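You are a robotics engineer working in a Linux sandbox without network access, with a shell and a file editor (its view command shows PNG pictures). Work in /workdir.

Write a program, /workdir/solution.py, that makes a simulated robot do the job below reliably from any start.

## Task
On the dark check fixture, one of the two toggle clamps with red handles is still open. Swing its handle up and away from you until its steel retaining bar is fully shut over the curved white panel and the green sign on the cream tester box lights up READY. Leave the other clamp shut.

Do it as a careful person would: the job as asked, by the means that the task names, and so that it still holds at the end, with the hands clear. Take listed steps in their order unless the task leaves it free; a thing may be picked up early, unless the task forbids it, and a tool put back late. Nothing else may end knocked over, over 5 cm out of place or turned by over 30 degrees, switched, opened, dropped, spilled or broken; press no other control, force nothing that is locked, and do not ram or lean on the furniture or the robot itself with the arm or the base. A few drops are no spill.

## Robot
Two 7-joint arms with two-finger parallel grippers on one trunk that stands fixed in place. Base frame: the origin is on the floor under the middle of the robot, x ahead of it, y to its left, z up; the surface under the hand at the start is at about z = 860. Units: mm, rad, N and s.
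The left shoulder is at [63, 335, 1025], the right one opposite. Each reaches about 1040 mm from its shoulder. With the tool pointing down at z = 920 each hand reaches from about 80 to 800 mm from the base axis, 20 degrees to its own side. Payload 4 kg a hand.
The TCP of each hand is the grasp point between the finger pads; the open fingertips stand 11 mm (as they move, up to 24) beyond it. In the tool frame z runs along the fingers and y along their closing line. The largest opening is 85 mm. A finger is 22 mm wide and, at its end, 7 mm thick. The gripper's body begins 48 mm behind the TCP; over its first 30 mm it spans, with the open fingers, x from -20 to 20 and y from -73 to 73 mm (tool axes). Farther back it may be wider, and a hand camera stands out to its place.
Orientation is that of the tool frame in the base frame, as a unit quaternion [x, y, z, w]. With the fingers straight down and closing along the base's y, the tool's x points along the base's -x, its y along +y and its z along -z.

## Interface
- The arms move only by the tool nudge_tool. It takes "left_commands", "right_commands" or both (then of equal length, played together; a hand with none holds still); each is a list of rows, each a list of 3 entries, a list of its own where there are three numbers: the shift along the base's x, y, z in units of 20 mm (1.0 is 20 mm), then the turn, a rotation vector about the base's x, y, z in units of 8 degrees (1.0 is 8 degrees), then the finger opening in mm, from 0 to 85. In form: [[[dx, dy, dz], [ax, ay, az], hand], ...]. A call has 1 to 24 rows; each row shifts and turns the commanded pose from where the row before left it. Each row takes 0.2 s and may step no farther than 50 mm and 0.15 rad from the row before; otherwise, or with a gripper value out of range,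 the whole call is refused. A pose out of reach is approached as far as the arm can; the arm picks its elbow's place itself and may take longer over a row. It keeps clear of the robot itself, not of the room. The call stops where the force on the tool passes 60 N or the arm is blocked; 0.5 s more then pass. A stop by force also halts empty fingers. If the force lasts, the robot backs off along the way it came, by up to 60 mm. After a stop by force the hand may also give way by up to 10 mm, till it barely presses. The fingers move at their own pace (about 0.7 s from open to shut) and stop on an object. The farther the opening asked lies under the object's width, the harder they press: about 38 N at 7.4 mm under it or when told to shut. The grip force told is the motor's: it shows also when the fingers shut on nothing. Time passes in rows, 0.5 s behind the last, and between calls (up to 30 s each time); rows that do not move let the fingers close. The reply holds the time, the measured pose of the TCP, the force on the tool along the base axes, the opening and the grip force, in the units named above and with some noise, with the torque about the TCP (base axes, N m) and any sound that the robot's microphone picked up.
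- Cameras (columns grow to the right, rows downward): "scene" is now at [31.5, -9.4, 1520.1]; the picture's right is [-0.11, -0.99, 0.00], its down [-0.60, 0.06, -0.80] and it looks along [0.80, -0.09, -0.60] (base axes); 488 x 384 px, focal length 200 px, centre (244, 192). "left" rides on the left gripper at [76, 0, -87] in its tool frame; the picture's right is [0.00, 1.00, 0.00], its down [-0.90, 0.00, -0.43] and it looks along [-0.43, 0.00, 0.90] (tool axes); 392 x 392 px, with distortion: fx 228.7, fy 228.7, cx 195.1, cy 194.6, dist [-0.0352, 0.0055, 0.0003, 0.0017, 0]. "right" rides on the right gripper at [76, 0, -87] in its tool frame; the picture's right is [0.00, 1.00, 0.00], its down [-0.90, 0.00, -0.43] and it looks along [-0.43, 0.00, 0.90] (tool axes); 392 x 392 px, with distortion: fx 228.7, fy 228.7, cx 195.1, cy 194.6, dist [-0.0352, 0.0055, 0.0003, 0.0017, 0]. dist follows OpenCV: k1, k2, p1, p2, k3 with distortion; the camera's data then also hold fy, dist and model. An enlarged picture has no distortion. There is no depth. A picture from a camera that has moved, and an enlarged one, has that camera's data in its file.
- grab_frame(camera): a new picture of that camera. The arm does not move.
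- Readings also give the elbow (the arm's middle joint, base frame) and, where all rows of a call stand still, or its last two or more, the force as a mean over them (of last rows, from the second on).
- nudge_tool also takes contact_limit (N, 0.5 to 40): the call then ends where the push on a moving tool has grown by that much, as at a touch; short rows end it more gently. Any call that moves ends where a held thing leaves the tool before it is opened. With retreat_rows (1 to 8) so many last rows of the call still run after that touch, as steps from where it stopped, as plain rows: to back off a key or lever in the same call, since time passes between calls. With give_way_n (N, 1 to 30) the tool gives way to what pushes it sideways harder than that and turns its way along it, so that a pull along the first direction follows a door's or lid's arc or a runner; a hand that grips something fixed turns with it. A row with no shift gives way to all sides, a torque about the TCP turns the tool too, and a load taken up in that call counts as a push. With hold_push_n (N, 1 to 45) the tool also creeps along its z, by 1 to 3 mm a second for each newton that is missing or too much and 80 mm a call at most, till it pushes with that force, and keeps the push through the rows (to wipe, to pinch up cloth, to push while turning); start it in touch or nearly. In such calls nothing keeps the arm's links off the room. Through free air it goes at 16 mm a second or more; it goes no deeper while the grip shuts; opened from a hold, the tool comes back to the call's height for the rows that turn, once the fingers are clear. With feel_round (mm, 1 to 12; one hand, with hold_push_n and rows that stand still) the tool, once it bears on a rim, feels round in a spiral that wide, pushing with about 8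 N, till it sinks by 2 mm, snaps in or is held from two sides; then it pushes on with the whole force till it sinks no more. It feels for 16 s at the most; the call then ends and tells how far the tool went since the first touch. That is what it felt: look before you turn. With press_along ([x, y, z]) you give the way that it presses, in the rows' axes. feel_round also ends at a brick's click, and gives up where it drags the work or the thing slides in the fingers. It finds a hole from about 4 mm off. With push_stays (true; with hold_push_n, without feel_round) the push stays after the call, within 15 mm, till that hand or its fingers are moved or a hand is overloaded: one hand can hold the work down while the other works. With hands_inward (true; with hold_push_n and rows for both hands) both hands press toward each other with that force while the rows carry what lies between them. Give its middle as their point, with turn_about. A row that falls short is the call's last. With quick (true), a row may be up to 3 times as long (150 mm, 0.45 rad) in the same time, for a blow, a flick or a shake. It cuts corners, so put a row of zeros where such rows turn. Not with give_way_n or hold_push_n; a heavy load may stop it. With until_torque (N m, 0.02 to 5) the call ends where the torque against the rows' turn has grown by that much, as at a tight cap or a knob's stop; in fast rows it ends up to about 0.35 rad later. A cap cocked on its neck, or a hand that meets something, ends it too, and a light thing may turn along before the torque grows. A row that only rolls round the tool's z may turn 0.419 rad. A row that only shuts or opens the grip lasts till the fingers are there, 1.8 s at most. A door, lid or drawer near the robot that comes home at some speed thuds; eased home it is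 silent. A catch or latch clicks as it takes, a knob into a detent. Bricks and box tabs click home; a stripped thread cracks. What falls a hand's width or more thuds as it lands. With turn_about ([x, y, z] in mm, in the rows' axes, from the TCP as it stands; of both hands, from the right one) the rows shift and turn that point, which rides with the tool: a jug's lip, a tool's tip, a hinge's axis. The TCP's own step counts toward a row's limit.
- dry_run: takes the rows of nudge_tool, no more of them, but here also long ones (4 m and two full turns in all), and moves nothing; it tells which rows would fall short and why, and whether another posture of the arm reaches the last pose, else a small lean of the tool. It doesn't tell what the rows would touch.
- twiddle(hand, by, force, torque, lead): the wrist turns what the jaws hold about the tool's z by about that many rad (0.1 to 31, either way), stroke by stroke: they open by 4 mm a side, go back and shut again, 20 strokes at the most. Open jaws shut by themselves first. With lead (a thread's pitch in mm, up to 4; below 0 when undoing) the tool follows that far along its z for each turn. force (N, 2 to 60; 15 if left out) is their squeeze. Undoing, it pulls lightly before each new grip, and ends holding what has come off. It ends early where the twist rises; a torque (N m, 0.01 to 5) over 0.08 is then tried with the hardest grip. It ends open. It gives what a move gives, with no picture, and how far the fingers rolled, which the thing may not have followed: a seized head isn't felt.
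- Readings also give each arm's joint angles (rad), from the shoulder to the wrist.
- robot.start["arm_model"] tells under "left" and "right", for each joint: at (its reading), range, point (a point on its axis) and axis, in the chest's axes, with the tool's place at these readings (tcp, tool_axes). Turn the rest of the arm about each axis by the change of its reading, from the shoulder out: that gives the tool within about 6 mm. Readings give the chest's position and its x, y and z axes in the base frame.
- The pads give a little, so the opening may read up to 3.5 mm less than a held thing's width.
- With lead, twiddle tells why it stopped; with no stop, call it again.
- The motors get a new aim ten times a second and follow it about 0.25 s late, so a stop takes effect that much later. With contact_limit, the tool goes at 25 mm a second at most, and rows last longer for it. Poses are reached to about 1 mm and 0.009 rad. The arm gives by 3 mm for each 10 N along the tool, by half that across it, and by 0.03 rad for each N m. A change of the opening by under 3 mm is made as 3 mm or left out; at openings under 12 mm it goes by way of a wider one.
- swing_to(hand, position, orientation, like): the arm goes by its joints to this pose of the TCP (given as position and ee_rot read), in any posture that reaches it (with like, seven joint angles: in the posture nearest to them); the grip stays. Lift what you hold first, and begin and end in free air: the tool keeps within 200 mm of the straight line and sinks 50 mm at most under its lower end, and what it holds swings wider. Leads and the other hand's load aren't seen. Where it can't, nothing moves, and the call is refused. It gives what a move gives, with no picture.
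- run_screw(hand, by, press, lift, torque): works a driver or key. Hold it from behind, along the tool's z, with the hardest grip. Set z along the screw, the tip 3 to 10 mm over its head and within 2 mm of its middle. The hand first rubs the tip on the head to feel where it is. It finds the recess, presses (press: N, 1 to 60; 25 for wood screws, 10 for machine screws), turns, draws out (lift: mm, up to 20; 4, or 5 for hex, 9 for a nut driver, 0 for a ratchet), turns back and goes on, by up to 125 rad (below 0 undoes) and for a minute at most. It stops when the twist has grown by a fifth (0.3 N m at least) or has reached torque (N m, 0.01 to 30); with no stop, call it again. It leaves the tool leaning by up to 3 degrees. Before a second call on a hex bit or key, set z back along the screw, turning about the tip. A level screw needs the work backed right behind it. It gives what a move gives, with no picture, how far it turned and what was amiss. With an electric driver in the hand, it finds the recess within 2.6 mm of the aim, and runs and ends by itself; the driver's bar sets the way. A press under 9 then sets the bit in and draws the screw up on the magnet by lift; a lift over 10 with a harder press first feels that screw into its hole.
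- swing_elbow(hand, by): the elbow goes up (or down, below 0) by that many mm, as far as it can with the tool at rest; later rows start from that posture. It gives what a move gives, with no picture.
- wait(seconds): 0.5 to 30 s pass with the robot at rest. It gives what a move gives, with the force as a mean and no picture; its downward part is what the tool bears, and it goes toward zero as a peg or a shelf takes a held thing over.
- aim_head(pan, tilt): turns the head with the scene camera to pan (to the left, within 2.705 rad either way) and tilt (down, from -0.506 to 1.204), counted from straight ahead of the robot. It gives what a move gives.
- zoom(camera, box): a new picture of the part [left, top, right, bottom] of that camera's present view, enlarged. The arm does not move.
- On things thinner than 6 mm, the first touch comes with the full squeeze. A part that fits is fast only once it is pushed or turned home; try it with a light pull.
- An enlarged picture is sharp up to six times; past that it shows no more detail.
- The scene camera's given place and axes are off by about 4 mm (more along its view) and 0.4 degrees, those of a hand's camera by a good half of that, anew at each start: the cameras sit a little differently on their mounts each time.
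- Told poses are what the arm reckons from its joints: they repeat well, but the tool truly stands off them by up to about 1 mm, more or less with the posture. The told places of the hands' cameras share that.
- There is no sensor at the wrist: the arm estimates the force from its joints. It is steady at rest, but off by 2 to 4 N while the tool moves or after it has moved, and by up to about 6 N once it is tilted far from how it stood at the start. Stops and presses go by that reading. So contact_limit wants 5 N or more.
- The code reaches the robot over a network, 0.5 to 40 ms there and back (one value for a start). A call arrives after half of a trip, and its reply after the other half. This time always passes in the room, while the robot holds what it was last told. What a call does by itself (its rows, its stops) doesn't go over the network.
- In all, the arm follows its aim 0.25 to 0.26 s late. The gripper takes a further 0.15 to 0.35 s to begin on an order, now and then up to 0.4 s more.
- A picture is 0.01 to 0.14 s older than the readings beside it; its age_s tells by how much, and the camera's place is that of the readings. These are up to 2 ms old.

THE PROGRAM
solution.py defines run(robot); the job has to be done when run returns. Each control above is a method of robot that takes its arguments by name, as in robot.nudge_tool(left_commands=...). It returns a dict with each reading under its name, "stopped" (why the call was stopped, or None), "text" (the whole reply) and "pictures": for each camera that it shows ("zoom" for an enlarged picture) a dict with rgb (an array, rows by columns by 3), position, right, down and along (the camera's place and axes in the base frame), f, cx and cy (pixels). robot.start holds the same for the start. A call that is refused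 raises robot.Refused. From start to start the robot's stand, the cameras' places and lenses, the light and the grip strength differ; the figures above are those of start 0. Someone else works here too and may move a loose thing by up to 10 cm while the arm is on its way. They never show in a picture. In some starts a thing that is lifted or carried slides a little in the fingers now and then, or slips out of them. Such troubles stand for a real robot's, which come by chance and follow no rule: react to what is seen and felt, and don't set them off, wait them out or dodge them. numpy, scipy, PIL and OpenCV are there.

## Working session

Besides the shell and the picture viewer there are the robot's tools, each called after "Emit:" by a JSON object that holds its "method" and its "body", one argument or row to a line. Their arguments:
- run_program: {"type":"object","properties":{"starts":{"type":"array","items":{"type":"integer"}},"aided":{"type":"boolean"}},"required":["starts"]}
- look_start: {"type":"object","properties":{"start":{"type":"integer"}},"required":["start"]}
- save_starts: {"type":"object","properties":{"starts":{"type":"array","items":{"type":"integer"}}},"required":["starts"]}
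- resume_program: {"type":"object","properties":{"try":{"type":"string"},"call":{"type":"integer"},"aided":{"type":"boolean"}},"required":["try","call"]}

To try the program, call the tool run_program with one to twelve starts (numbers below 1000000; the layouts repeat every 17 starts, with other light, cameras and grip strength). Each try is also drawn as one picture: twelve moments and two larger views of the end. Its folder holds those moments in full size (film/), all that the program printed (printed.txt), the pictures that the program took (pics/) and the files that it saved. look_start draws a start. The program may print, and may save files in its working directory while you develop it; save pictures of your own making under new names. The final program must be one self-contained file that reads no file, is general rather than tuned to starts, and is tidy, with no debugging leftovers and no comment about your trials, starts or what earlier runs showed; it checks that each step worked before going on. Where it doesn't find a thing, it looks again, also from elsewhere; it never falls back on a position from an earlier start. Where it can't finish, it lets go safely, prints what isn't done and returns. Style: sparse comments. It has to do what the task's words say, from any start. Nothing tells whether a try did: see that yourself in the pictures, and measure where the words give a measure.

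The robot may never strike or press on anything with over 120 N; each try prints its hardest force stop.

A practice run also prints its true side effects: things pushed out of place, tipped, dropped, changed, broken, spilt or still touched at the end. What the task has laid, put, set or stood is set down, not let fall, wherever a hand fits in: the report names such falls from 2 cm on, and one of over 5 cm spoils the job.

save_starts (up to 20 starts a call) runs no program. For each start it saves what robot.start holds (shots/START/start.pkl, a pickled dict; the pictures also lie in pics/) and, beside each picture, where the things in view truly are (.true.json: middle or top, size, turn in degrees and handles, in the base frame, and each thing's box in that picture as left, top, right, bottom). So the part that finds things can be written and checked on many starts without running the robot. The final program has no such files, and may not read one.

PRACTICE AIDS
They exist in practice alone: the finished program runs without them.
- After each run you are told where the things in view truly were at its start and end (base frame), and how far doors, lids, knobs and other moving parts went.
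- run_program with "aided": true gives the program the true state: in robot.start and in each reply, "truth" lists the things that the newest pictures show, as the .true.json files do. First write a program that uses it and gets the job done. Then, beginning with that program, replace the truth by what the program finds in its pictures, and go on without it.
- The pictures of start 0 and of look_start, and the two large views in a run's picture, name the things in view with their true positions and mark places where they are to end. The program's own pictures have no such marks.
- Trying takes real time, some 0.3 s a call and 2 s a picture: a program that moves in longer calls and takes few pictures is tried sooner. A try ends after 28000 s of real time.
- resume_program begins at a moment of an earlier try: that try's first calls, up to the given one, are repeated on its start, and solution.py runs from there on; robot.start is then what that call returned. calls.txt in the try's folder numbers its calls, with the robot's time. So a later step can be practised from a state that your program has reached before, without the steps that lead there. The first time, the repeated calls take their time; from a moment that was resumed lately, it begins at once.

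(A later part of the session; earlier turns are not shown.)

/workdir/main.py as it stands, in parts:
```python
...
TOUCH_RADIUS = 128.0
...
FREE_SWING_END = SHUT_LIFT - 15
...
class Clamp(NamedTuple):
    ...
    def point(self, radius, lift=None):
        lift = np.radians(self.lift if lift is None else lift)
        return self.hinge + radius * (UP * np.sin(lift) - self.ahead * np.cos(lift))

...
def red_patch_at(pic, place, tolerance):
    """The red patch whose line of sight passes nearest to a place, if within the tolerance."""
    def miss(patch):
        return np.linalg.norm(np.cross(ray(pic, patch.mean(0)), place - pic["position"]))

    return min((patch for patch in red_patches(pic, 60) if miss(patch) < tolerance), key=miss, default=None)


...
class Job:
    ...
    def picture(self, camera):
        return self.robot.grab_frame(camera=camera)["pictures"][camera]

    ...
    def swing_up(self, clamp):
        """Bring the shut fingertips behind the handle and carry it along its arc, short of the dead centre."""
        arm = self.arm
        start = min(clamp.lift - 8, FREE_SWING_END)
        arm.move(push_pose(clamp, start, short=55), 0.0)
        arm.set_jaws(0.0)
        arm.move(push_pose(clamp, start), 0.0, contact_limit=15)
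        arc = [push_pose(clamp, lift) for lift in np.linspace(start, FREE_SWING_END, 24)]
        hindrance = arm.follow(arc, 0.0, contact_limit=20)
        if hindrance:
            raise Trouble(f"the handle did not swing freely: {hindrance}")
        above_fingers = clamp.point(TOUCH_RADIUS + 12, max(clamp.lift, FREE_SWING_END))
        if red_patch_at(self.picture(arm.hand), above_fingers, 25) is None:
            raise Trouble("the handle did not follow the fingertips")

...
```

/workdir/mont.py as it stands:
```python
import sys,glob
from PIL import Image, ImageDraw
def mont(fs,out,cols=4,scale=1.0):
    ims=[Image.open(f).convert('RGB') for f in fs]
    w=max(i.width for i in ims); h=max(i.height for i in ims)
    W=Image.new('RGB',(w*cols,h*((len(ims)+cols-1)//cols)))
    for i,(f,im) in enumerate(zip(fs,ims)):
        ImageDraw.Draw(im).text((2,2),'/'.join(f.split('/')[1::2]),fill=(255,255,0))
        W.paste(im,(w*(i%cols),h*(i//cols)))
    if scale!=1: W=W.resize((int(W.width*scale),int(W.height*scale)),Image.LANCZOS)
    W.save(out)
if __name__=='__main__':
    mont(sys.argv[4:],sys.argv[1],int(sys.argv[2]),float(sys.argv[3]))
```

```bash
cd /workdir; python3 - <<'EOF'
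s=open('main.py').read()
a='''        above_fingers = clamp.point(TOUCH_RADIUS + 12, max(clamp.lift, FREE_SWING_END))
        if red_patch_at(self.picture(arm.hand), above_fingers, 25) is None:
'''
assert a in s
s=s.replace(a,'''        above_fingers = clamp.point(TOUCH_RADIUS + 12, FREE_SWING_END)
        if clamp.lift < FREE_SWING_END - 10 and red_patch_at(self.picture(arm.hand), above_fingers, 25) is None:
''')
open('main.py','w').write(s)
EOF
grep -v '#DBG' main.py > solution.py; python3 -m pyflakes solution.py 2>&1 | head; grep -n "print\|open(\|truth" solution.py; sed -n '45,215p' solution.py; md5sum solution.py
```

```text
python3.13: No module named pyflakes
462:                print(f"Looking again: {trouble}.")
483:        print("Done: the clamp is shut and the sign reads READY.")
488:        print(f"Not done: {job.left_to_do} ({trouble}).")
    pic: dict
    pixel: np.ndarray
    extent: np.ndarray


class Clamp(NamedTuple):
    hinge: np.ndarray
    heading: float
    lift: float

    @property
    def ahead(self):
        return level(self.heading)

    @property
    def across(self):
        return level(self.heading + 90)

    @property
    def middle(self):
        return self.point(HINGE_TO_SLEEVE)

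    @property
    def shut(self):
        return abs(self.lift - SHUT_LIFT) < 3.5

    def point(self, radius, lift=None):
        lift = np.radians(self.lift if lift is None else lift)
        return self.hinge + radius * (UP * np.sin(lift) - self.ahead * np.cos(lift))

    def tangent(self, lift):
        return self.point(1, lift + 90) - self.hinge

    def rims(self, length, radius):
        ring = radius * COMPASS @ np.array([self.across, self.tangent(self.lift)])
        return np.vstack([self.point(HINGE_TO_SLEEVE + end * length) + ring for end in (-0.5, 0.5)])


def level(heading):
    return np.array([np.cos(np.radians(heading)), np.sin(np.radians(heading)), 0.0])


def bearing(vector):
    return np.degrees(np.arctan2(vector[1], vector[0]))


def shoulder(hand):
    return SHOULDER * [1, SIDES[hand], 1]


def pointing(heading, pitch):
    """Fingers along the heading and dipped by pitch, closing level, with the camera on top."""
    z = level(heading) * np.cos(np.radians(pitch)) - UP * np.sin(np.radians(pitch))
    y = level(heading - 90)
    return Rotation.from_matrix(np.column_stack([np.cross(y, z), y, z]))


# ---- Pictures

def project(pic, points):
    rel = points - pic["position"]
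    return np.stack([rel @ pic["right"], rel @ pic["down"]], -1) / (rel @ pic["along"])[..., None]


def unproject(pic, pixels):
    matrix = np.array([[pic["f"], 0, pic["cx"]], [0, pic.get("fy", pic["f"]), pic["cy"]], [0, 0, 1]])
    pixels = np.asarray(pixels, float).reshape(-1, 1, 2)
    return cv2.undistortPoints(pixels, matrix, np.array(pic.get("dist", np.zeros(5)), float))[:, 0]


def ray(pic, pixel):
    x, y = unproject(pic, pixel)[0]
    direction = pic["along"] + x * pic["right"] + y * pic["down"]
    return direction / np.linalg.norm(direction)


def at_height(pic, pixel, z):
    direction = ray(pic, pixel)
    return pic["position"] + direction * (z - pic["position"][2]) / min(direction[2], -1e-3)


def patches(mask, min_area):
    """Pixel coordinates of each connected patch, largest first."""
    count, labels, stats, _ = cv2.connectedComponentsWithStats(mask.astype(np.uint8))
    order = sorted(range(1, count), key=lambda k: -stats[k, cv2.CC_STAT_AREA])
    return [np.argwhere(labels.T == k).astype(np.int32, order="C")
            for k in order if stats[k, cv2.CC_STAT_AREA] >= min_area]


def channels(pic):
    return cv2.split(cv2.GaussianBlur(pic["rgb"].astype(np.float32), (0, 0), 0.7))


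def red_patches(pic, min_area):
    r, g, b = channels(pic)
    excess = r - np.maximum(g, b)
    mask = (excess > 30) & (excess > 0.36 * r) & (np.abs(g - b) < 0.35 * excess)
    return patches(mask, min_area)


def red_patch_at(pic, place, tolerance):
    """The red patch whose line of sight passes nearest to a place, if within the tolerance."""
    def miss(patch):
        return np.linalg.norm(np.cross(ray(pic, patch.mean(0)), place - pic["position"]))

    return min((patch for patch in red_patches(pic, 60) if miss(patch) < tolerance), key=miss, default=None)


def outline(pic):
    """The sleeve in a close-up: the picture, its middle pixel and its extent in each compass direction."""
    found = red_patches(pic, 100)
    if not found:
        return None
    return View(pic, found[0].mean(0), (unproject(pic, found[0]) @ COMPASS.T).max(0) + 0.5 / pic["f"])


def fit_clamp(views, guess, hinge_sd, heading_sd, lift_sd):
    """The clamp whose sleeve best matches the outlines, and the mean misfit in mm."""
    prior = np.r_[guess.hinge, guess.heading, guess.lift, SLEEVE_LENGTH, SLEEVE_RADIUS]
    spread = np.r_[np.broadcast_to(hinge_sd, 3), heading_sd, lift_sd, 1.0, 0.3]

    def misfit(q):
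        rims = Clamp(q[:3], q[3], q[4]).rims(q[5], q[6])
        errors = []
        for pic, _, extent in views:
            depth = (rims.mean(0) - pic["position"]) @ pic["along"]
            errors.append(((project(pic, rims) @ COMPASS.T).max(0) - extent) * depth)
        return np.concatenate(errors)

    lower = np.r_[guess.hinge - 400, guess.heading - 80, -10, 0.8 * prior[5:]]
    upper = np.r_[guess.hinge + 400, guess.heading + 80, SHUT_LIFT + 20, 1.2 * prior[5:]]
    q = least_squares(lambda q: np.r_[misfit(q), (q - prior) / spread], prior, bounds=(lower, upper),
                      loss="soft_l1", f_scale=0.7, x_scale=[5, 5, 5, 3, 3, 1, 0.3], max_nfev=100).x
    return Clamp(q[:3], q[3], q[4]), np.abs(misfit(q)).mean()


def best_of(fits):
    return min(fits, key=lambda fit: fit[1])


def guess_clamp(view):
    """The best match to one distant outline, from several starting guesses."""
    fits = []
    for lift, turn in ((SHUT_LIFT, 0), (25, -35), (25, 0), (25, 35), (60, -35), (60, 35)):
        middle = at_height(view.pic, view.pixel, HINGE_Z + HINGE_TO_SLEEVE * np.sin(np.radians(lift)))
        guess = Clamp(np.zeros(3), bearing(middle) + turn, lift)
        fits.append(fit_clamp([view], guess._replace(hinge=middle - guess.middle), [300, 300, 15], 40, 30))
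    return best_of(fits)


def green_patches(pic, min_area, gap):
    """Patches of lit green, joined across gaps of that many pixels."""
    r, g, b = (plane / max(np.median(plane), 1.0) for plane in channels(pic))
    rest = np.maximum(r, b)
    glow = ((g - rest > 0.13) & (g > 1.25 * rest)).astype(np.uint8)
    return patches(cv2.morphologyEx(glow, cv2.MORPH_CLOSE, np.ones((gap // 3 | 1, gap | 1), np.uint8)), min_area)


def signature(ink):
    rows, cols = np.nonzero(ink > 0.5 * ink.max())
    crop = ink[rows.min():rows.max() + 1, cols.min():cols.max() + 1].astype(np.float32)
    crop = cv2.GaussianBlur(cv2.resize(crop, (100, 20), interpolation=cv2.INTER_AREA), (0, 0), 1.5)
    crop -= crop.mean()
    return crop / (np.linalg.norm(crop) + 1e-6)


def lettering(text):
    canvas = np.zeros((120, 900), np.uint8)
    return signature(cv2.putText(canvas, text, (20, 90), cv2.FONT_HERSHEY_SIMPLEX, 3, 255, 12))


67ff40dc9f1357115a1425ae11972cd9  solution.py
```

Emit:
{"method": "run_program", "body": {
  "starts": [101,257,1033,4242,9001,17777,52310,123456,300007,555555,777002,999331]
}}

```text
start 101: the program ran to its end; ended at 68 s after 70 calls; force stops 0; side effects: none; picture: runs/012_start101/film.png
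truly, at the start (base frame, mm): first toggle clamp middle [789.0, 24.0, 958.0], turned to 70.0 degrees (shut 0.0, open 70.0)
truly, at the end (base frame, mm): first toggle clamp middle [879.0, 53.0, 1017.0], turned to -0.0 degrees (shut 0.0, open 70.0); first toggle clamp link middle [875.0, 52.0, 960.0], turned to -0.0 degrees (shut 0.0, open 75.0); first toggle clamp arm middle [905.0, 62.0, 943.0], turned to 0.0 degrees (shut 0.0, open 104.0); second toggle clamp middle [875.0, -323.0, 1017.0], turned to -0.0 degrees (shut 0.0, open 70.0); left-hand grille panel middle [947.0, -130.0, 913.0], turned -90.0 degrees
truly, parts that move: first toggle clamp turns from 0 (shut) to 70 (open) degrees: 70 at the start, -0 to 70 on the way, -0 at the end; first toggle clamp arm turns from 0 (shut) to 104 (open) degrees: 103.9 at the start, -0.1 to 103.9 on the way, 0 at the end; first toggle clamp link turns from 0 (shut) to 75 (open) degrees: 74.9 at the start, -0 to 74.9 on the way, -0 at the end; second toggle clamp turns from 0 (shut) to 70 (open) degrees: -0 at the start, -0 to -0 on the way, -0 at the end; second toggle clamp link turns from 0 (shut) to 75 (open) degrees: -0 at the start, -0 to -0 on the way, -0 at the end; second toggle clamp arm turns from 0 (shut) to 104 (open) degrees: 0 at the start, 0 to 0 on the way, 0 at the end; green check button slides from 0 (shut) to 4 (open) mm: -0 at the start, -0 to -0 on the way, -0 at the end
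Done: the clamp is shut and the sign reads READY.

start 257: the program ran to its end; ended at 66 s after 69 calls; force stops 0; side effects: none; picture: runs/012_start257/film.png
truly, at the start (base frame, mm): first toggle clamp middle [789.0, 24.0, 958.0], turned to 70.0 degrees (shut 0.0, open 70.0)
truly, at the end (base frame, mm): first toggle clamp middle [879.0, 53.0, 1017.0], turned to -0.0 degrees (shut 0.0, open 70.0); first toggle clamp link middle [875.0, 52.0, 960.0], turned to -0.0 degrees (shut 0.0, open 75.0); first toggle clamp arm middle [905.0, 62.0, 943.0], turned to 0.0 degrees (shut 0.0, open 104.0); second toggle clamp middle [875.0, -323.0, 1017.0], turned to -0.0 degrees (shut 0.0, open 70.0); left-hand grille panel middle [947.0, -130.0, 913.0], turned -90.0 degrees
truly, parts that move: first toggle clamp turns from 0 (shut) to 70 (open) degrees: 70 at the start, -0 to 70 on the way, -0 at the end; first toggle clamp arm turns from 0 (shut) to 104 (open) degrees: 103.9 at the start, -0.1 to 103.9 on the way, 0 at the end; first toggle clamp link turns from 0 (shut) to 75 (open) degrees: 74.9 at the start, -0 to 74.9 on the way, -0 at the end; second toggle clamp turns from 0 (shut) to 70 (open) degrees: -0 at the start, -0 to -0 on the way, -0 at the end; second toggle clamp link turns from 0 (shut) to 75 (open) degrees: -0 at the start, -0 to -0 on the way, -0 at the end; second toggle clamp arm turns from 0 (shut) to 104 (open) degrees: 0 at the start, 0 to 0 on the way, 0 at the end
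Done: the clamp is shut and the sign reads READY.

start 1033: the program ran to its end; ended at 68 s after 69 calls; force stops 0; side effects: none; picture: runs/012_start1033/film.png
truly, at the start (base frame, mm): first toggle clamp middle [789.0, -26.0, 958.0], turned to 70.0 degrees (shut 0.0, open 70.0)
truly, at the end (base frame, mm): first toggle clamp middle [879.0, 3.0, 1017.0], turned to -0.0 degrees (shut 0.0, open 70.0); first toggle clamp link middle [875.0, 2.0, 960.0], turned to -0.0 degrees (shut 0.0, open 75.0); first toggle clamp arm middle [905.0, 12.0, 943.0], turned to 0.0 degrees (shut 0.0, open 104.0); left-hand grille panel middle [947.0, -180.0, 913.0], turned -90.0 degrees
truly, parts that move: first toggle clamp turns from 0 (shut) to 70 (open) degrees: 70 at the start, -0 to 70 on the way, -0 at the end; first toggle clamp arm turns from 0 (shut) to 104 (open) degrees: 103.9 at the start, -0.1 to 103.9 on the way, 0 at the end; first toggle clamp link turns from 0 (shut) to 75 (open) degrees: 74.9 at the start, -0 to 74.9 on the way, -0 at the end; second toggle clamp turns from 0 (shut) to 70 (open) degrees: -0 at the start, -0 to -0 on the way, -0 at the end; second toggle clamp link turns from 0 (shut) to 75 (open) degrees: -0 at the start, -0 to -0 on the way, -0 at the end; second toggle clamp arm turns from 0 (shut) to 104 (open) degrees: 0 at the start, 0 to 0 on the way, 0 at the end; green check button slides from 0 (shut) to 4 (open) mm: -0 at the start, -0 to -0 on the way, -0 at the end
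Done: the clamp is shut and the sign reads READY.

start 4242: the program ran to its end; ended at 72 s after 67 calls; force stops 0; side effects: none; picture: runs/012_start4242/film.png
truly, at the start (base frame, mm): first toggle clamp middle [839.0, -76.0, 958.0], turned to 70.0 degrees (shut 0.0, open 70.0)
truly, at the end (base frame, mm): first toggle clamp middle [929.0, -47.0, 1017.0], turned to -0.0 degrees (shut 0.0, open 70.0); first toggle clamp link middle [925.0, -48.0, 960.0], turned to -0.0 degrees (shut 0.0, open 75.0); first toggle clamp arm middle [955.0, -38.0, 943.0], turned to 0.0 degrees (shut 0.0, open 104.0); left-hand grille panel middle [997.0, -230.0, 913.0], turned -90.0 degrees
truly, parts that move: first toggle clamp turns from 0 (shut) to 70 (open) degrees: 70 at the start, -0 to 70 on the way, -0 at the end; first toggle clamp arm turns from 0 (shut) to 104 (open) degrees: 103.9 at the start, -0.1 to 103.9 on the way, 0 at the end; first toggle clamp link turns from 0 (shut) to 75 (open) degrees: 74.9 at the start, -0 to 74.9 on the way, -0 at the end; second toggle clamp turns from 0 (shut) to 70 (open) degrees: -0 at the start, -0 to -0 on the way, -0 at the end; second toggle clamp link turns from 0 (shut) to 75 (open) degrees: -0 at the start, -0 to -0 on the way, -0 at the end; second toggle clamp arm turns from 0 (shut) to 104 (open) degrees: 0 at the start, 0 to 0 on the way, 0 at the end; green check button slides from 0 (shut) to 4 (open) mm: -0 at the start, -0 to -0 on the way, -0 at the end
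Done: the clamp is shut and the sign reads READY.

start 9001: the program ran to its end; ended at 66 s after 67 calls; force stops 0; side effects: none; picture: runs/012_start9001/film.png
truly, at the start (base frame, mm): first toggle clamp middle [789.0, 24.0, 958.0], turned to 70.0 degrees (shut 0.0, open 70.0)
truly, at the end (base frame, mm): first toggle clamp middle [879.0, 53.0, 1017.0], turned to -0.0 degrees (shut 0.0, open 70.0); first toggle clamp link middle [875.0, 52.0, 960.0], turned to -0.0 degrees (shut 0.0, open 75.0); first toggle clamp arm middle [905.0, 62.0, 943.0], turned to 0.0 degrees (shut 0.0, open 104.0); second toggle clamp middle [875.0, -323.0, 1017.0], turned to -0.0 degrees (shut 0.0, open 70.0); left-hand grille panel middle [947.0, -130.0, 913.0], turned -90.0 degrees
truly, parts that move: first toggle clamp turns from 0 (shut) to 70 (open) degrees: 70 at the start, -0 to 70 on the way, -0 at the end; first toggle clamp arm turns from 0 (shut) to 104 (open) degrees: 103.9 at the start, -0.1 to 103.9 on the way, 0 at the end; first toggle clamp link turns from 0 (shut) to 75 (open) degrees: 74.9 at the start, -0 to 74.9 on the way, -0 at the end; second toggle clamp turns from 0 (shut) to 70 (open) degrees: -0 at the start, -0 to -0 on the way, -0 at the end; green check button slides from 0 (shut) to 4 (open) mm: -0 at the start, -0 to -0 on the way, -0 at the end
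Done: the clamp is shut and the sign reads READY.

start 17777: the program ran to its end; ended at 72 s after 68 calls; force stops 0; side effects: none; picture: runs/012_start17777/film.png
truly, at the start (base frame, mm): first toggle clamp middle [839.0, -76.0, 958.0], turned to 70.0 degrees (shut 0.0, open 70.0); green check button middle [720.0, 365.0, 935.0], slid to -0.0 (shut 0.0, open 4.0)
truly, at the end (base frame, mm): first toggle clamp middle [929.0, -47.0, 1017.0], turned to -0.0 degrees (shut 0.0, open 70.0); first toggle clamp link middle [925.0, -48.0, 960.0], turned to -0.0 degrees (shut 0.0, open 75.0); first toggle clamp arm middle [955.0, -38.0, 943.0], turned to 0.0 degrees (shut 0.0, open 104.0); second toggle clamp middle [925.0, -423.0, 1017.0], turned to -0.0 degrees (shut 0.0, open 70.0); left-hand grille panel middle [997.0, -230.0, 913.0], turned -90.0 degrees
truly, parts that move: first toggle clamp turns from 0 (shut) to 70 (open) degrees: 70 at the start, -0 to 70 on the way, -0 at the end; green check button slides from 0 (shut) to 4 (open) mm: -0 at the start, -0 to -0 on the way, -0 at the end; first toggle clamp arm turns from 0 (shut) to 104 (open) degrees: 103.9 at the start, -0.1 to 103.9 on the way, 0 at the end; first toggle clamp link turns from 0 (shut) to 75 (open) degrees: 74.9 at the start, -0 to 74.9 on the way, -0 at the end; second toggle clamp turns from 0 (shut) to 70 (open) degrees: -0 at the start, -0 to -0 on the way, -0 at the end; second toggle clamp arm turns from 0 (shut) to 104 (open) degrees: 0 at the start, 0 to 0 on the way, 0 at the end
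Done: the clamp is shut and the sign reads READY.

start 52310: the program ran to its end; ended at 73 s after 68 calls; force stops 0; side effects: none; picture: runs/012_start52310/film.png
truly, at the start (base frame, mm): first toggle clamp middle [789.0, -26.0, 958.0], turned to 70.0 degrees (shut 0.0, open 70.0)
truly, at the end (base frame, mm): first toggle clamp middle [879.0, 3.0, 1017.0], turned to -0.0 degrees (shut 0.0, open 70.0); first toggle clamp link middle [875.0, 2.0, 960.0], turned to -0.0 degrees (shut 0.0, open 75.0); first toggle clamp arm middle [905.0, 12.0, 943.0], turned to 0.0 degrees (shut 0.0, open 104.0); left-hand grille panel middle [947.0, -180.0, 913.0], turned -90.0 degrees
truly, parts that move: first toggle clamp turns from 0 (shut) to 70 (open) degrees: 70 at the start, -0 to 70 on the way, -0 at the end; first toggle clamp arm turns from 0 (shut) to 104 (open) degrees: 103.9 at the start, -0.1 to 103.9 on the way, 0 at the end; first toggle clamp link turns from 0 (shut) to 75 (open) degrees: 74.9 at the start, -0 to 74.9 on the way, -0 at the end; second toggle clamp turns from 0 (shut) to 70 (open) degrees: -0 at the start, -0 to -0 on the way, -0 at the end; second toggle clamp arm turns from 0 (shut) to 104 (open) degrees: 0 at the start, 0 to 0 on the way, 0 at the end; green check button slides from 0 (shut) to 4 (open) mm: -0 at the start, -0 to -0 on the way, -0 at the end
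Done: the clamp is shut and the sign reads READY.

start 123456: the program ran to its end; ended at 69 s after 70 calls; force stops 0; side effects: none; picture: runs/012_start123456/film.png
truly, at the start (base frame, mm): first toggle clamp middle [789.0, 24.0, 958.0], turned to 70.0 degrees (shut 0.0, open 70.0)
truly, at the end (base frame, mm): first toggle clamp middle [879.0, 53.0, 1017.0], turned to -0.0 degrees (shut 0.0, open 70.0); first toggle clamp link middle [875.0, 52.0, 960.0], turned to -0.0 degrees (shut 0.0, open 75.0); first toggle clamp arm middle [905.0, 62.0, 943.0], turned to 0.0 degrees (shut 0.0, open 104.0); second toggle clamp middle [875.0, -323.0, 1017.0], turned to -0.0 degrees (shut 0.0, open 70.0); left-hand grille panel middle [947.0, -130.0, 913.0], turned -90.0 degrees
truly, parts that move: first toggle clamp turns from 0 (shut) to 70 (open) degrees: 70 at the start, -0 to 70 on the way, -0 at the end; first toggle clamp arm turns from 0 (shut) to 104 (open) degrees: 103.9 at the start, -0.1 to 103.9 on the way, 0 at the end; first toggle clamp link turns from 0 (shut) to 75 (open) degrees: 74.9 at the start, -0 to 74.9 on the way, -0 at the end; second toggle clamp turns from 0 (shut) to 70 (open) degrees: -0 at the start, -0 to -0 on the way, -0 at the end; second toggle clamp link turns from 0 (shut) to 75 (open) degrees: -0 at the start, -0 to -0 on the way, -0 at the end; second toggle clamp arm turns from 0 (shut) to 104 (open) degrees: 0 at the start, 0 to 0 on the way, 0 at the end; green check button slides from 0 (shut) to 4 (open) mm: -0 at the start, -0 to -0 on the way, -0 at the end
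Done: the clamp is shut and the sign reads READY.

start 300007: the program ran to its end; ended at 73 s after 69 calls; force stops 0; side effects: none; picture: runs/012_start300007/film.png
truly, at the start (base frame, mm): first toggle clamp middle [789.0, 24.0, 958.0], turned to 70.0 degrees (shut 0.0, open 70.0)
truly, at the end (base frame, mm): first toggle clamp middle [879.0, 53.0, 1017.0], turned to -0.0 degrees (shut 0.0, open 70.0); first toggle clamp link middle [875.0, 52.0, 960.0], turned to -0.0 degrees (shut 0.0, open 75.0); first toggle clamp arm middle [905.0, 62.0, 943.0], turned to 0.0 degrees (shut 0.0, open 104.0); second toggle clamp middle [875.0, -323.0, 1017.0], turned to -0.0 degrees (shut 0.0, open 70.0); left-hand grille panel middle [947.0, -130.0, 913.0], turned -90.0 degrees
truly, parts that move: first toggle clamp turns from 0 (shut) to 70 (open) degrees: 70 at the start, -0 to 70 on the way, -0 at the end; first toggle clamp arm turns from 0 (shut) to 104 (open) degrees: 103.9 at the start, -0.1 to 103.9 on the way, 0 at the end; first toggle clamp link turns from 0 (shut) to 75 (open) degrees: 74.9 at the start, -0 to 74.9 on the way, -0 at the end; second toggle clamp turns from 0 (shut) to 70 (open) degrees: -0 at the start, -0 to -0 on the way, -0 at the end; second toggle clamp link turns from 0 (shut) to 75 (open) degrees: -0 at the start, -0 to -0 on the way, -0 at the end; second toggle clamp arm turns from 0 (shut) to 104 (open) degrees: 0 at the start, 0 to 0 on the way, 0 at the end; green check button slides from 0 (shut) to 4 (open) mm: -0 at the start, -0 to -0 on the way, -0 at the end
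Done: the clamp is shut and the sign reads READY.

start 555555: the program ran to its end; ended at 69 s after 65 calls; force stops 0; side effects: none; picture: runs/012_start555555/film.png
truly, at the start (base frame, mm): first toggle clamp middle [839.0, -76.0, 958.0], turned to 70.0 degrees (shut 0.0, open 70.0)
truly, at the end (base frame, mm): first toggle clamp middle [929.0, -47.0, 1017.0], turned to -0.0 degrees (shut 0.0, open 70.0); first toggle clamp link middle [925.0, -48.0, 960.0], turned to -0.0 degrees (shut 0.0, open 75.0); first toggle clamp arm middle [955.0, -38.0, 943.0], turned to 0.0 degrees (shut 0.0, open 104.0); left-hand grille panel middle [997.0, -230.0, 913.0], turned -90.0 degrees
truly, parts that move: first toggle clamp turns from 0 (shut) to 70 (open) degrees: 70 at the start, -0 to 70 on the way, -0 at the end; first toggle clamp arm turns from 0 (shut) to 104 (open) degrees: 103.9 at the start, -0.1 to 103.9 on the way, 0 at the end; first toggle clamp link turns from 0 (shut) to 75 (open) degrees: 74.9 at the start, -0 to 74.9 on the way, -0 at the end; second toggle clamp turns from 0 (shut) to 70 (open) degrees: -0 at the start, -0 to -0 on the way, -0 at the end; second toggle clamp arm turns from 0 (shut) to 104 (open) degrees: 0 at the start, 0 to 0 on the way, 0 at the end; green check button slides from 0 (shut) to 4 (open) mm: -0 at the start, -0 to -0 on the way, -0 at the end
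Done: the clamp is shut and the sign reads READY.

start 777002: the program ran to its end; ended at 69 s after 69 calls; force stops 0; side effects: none; picture: runs/012_start777002/film.png
truly, at the start (base frame, mm): first toggle clamp middle [839.0, -76.0, 958.0], turned to 70.0 degrees (shut 0.0, open 70.0)
truly, at the end (base frame, mm): first toggle clamp middle [929.0, -47.0, 1017.0], turned to -0.0 degrees (shut 0.0, open 70.0); first toggle clamp link middle [925.0, -48.0, 960.0], turned to -0.0 degrees (shut 0.0, open 75.0); first toggle clamp arm middle [955.0, -38.0, 943.0], turned to 0.0 degrees (shut 0.0, open 104.0); left-hand grille panel middle [997.0, -230.0, 913.0], turned -90.0 degrees
truly, parts that move: first toggle clamp turns from 0 (shut) to 70 (open) degrees: 70 at the start, -0 to 70 on the way, -0 at the end; first toggle clamp arm turns from 0 (shut) to 104 (open) degrees: 103.9 at the start, 0 to 103.9 on the way, 0 at the end; first toggle clamp link turns from 0 (shut) to 75 (open) degrees: 74.9 at the start, -0 to 74.9 on the way, -0 at the end; second toggle clamp turns from 0 (shut) to 70 (open) degrees: -0 at the start, -0 to -0 on the way, -0 at the end; second toggle clamp arm turns from 0 (shut) to 104 (open) degrees: 0 at the start, 0 to 0 on the way, 0 at the end; green check button slides from 0 (shut) to 4 (open) mm: -0 at the start, -0 to -0 on the way, -0 at the end
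Done: the clamp is shut and the sign reads READY.

start 999331: the program ran to its end; ended at 68 s after 67 calls; force stops 0; side effects: none; picture: runs/012_start999331/film.png
truly, at the start (base frame, mm): first toggle clamp middle [839.0, -76.0, 958.0], turned to 70.0 degrees (shut 0.0, open 70.0); green check button middle [720.0, 365.0, 935.0], slid to -0.0 (shut 0.0, open 4.0)
truly, at the end (base frame, mm): first toggle clamp middle [929.0, -47.0, 1017.0], turned to -0.0 degrees (shut 0.0, open 70.0); first toggle clamp link middle [925.0, -48.0, 960.0], turned to -0.0 degrees (shut 0.0, open 75.0); first toggle clamp arm middle [955.0, -38.0, 943.0], turned to 0.0 degrees (shut 0.0, open 104.0); left-hand grille panel middle [997.0, -230.0, 913.0], turned -90.0 degrees
truly, parts that move: first toggle clamp turns from 0 (shut) to 70 (open) degrees: 70 at the start, -0 to 70 on the way, -0 at the end; green check button slides from 0 (shut) to 4 (open) mm: -0 at the start, -0 to -0 on the way, -0 at the end; first toggle clamp arm turns from 0 (shut) to 104 (open) degrees: 103.9 at the start, -0.1 to 103.9 on the way, 0 at the end; first toggle clamp link turns from 0 (shut) to 75 (open) degrees: 74.9 at the start, -0 to 74.9 on the way, -0 at the end; second toggle clamp turns from 0 (shut) to 70 (open) degrees: -0 at the start, -0 to -0 on the way, -0 at the end; second toggle clamp arm turns from 0 (shut) to 104 (open) degrees: 0 at the start, 0 to 0 on the way, 0 at the end; second toggle clamp link turns from 0 (shut) to 75 (open) degrees: -0 at the start, -0 to -0 on the way, -0 at the end
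Done: the clamp is shut and the sign reads READY.
```

```bash
cd /workdir && md5sum solution.py && python3 mont.py pics/m0.png 6 0.5 $(for d in runs/012_start*; do ls $d/pics/*zoom.png | tail -2; done) && for d in runs/012_start*; do echo $d; tail -1 $d/printed.txt; done
```

```text
67ff40dc9f1357115a1425ae11972cd9  solution.py
runs/012_start101
Done: the clamp is shut and the sign reads READY.
runs/012_start1033
Done: the clamp is shut and the sign reads READY.
runs/012_start123456
Done: the clamp is shut and the sign reads READY.
runs/012_start17777
Done: the clamp is shut and the sign reads READY.
runs/012_start257
Done: the clamp is shut and the sign reads READY.
runs/012_start300007
Done: the clamp is shut and the sign reads READY.
runs/012_start4242
Done: the clamp is shut and the sign reads READY.
runs/012_start52310
Done: the clamp is shut and the sign reads READY.
runs/012_start555555
Done: the clamp is shut and the sign reads READY.
runs/012_start777002
Done: the clamp is shut and the sign reads READY.
runs/012_start9001
Done: the clamp is shut and the sign reads READY.
runs/012_start999331
Done: the clamp is shut and the sign reads READY.
```

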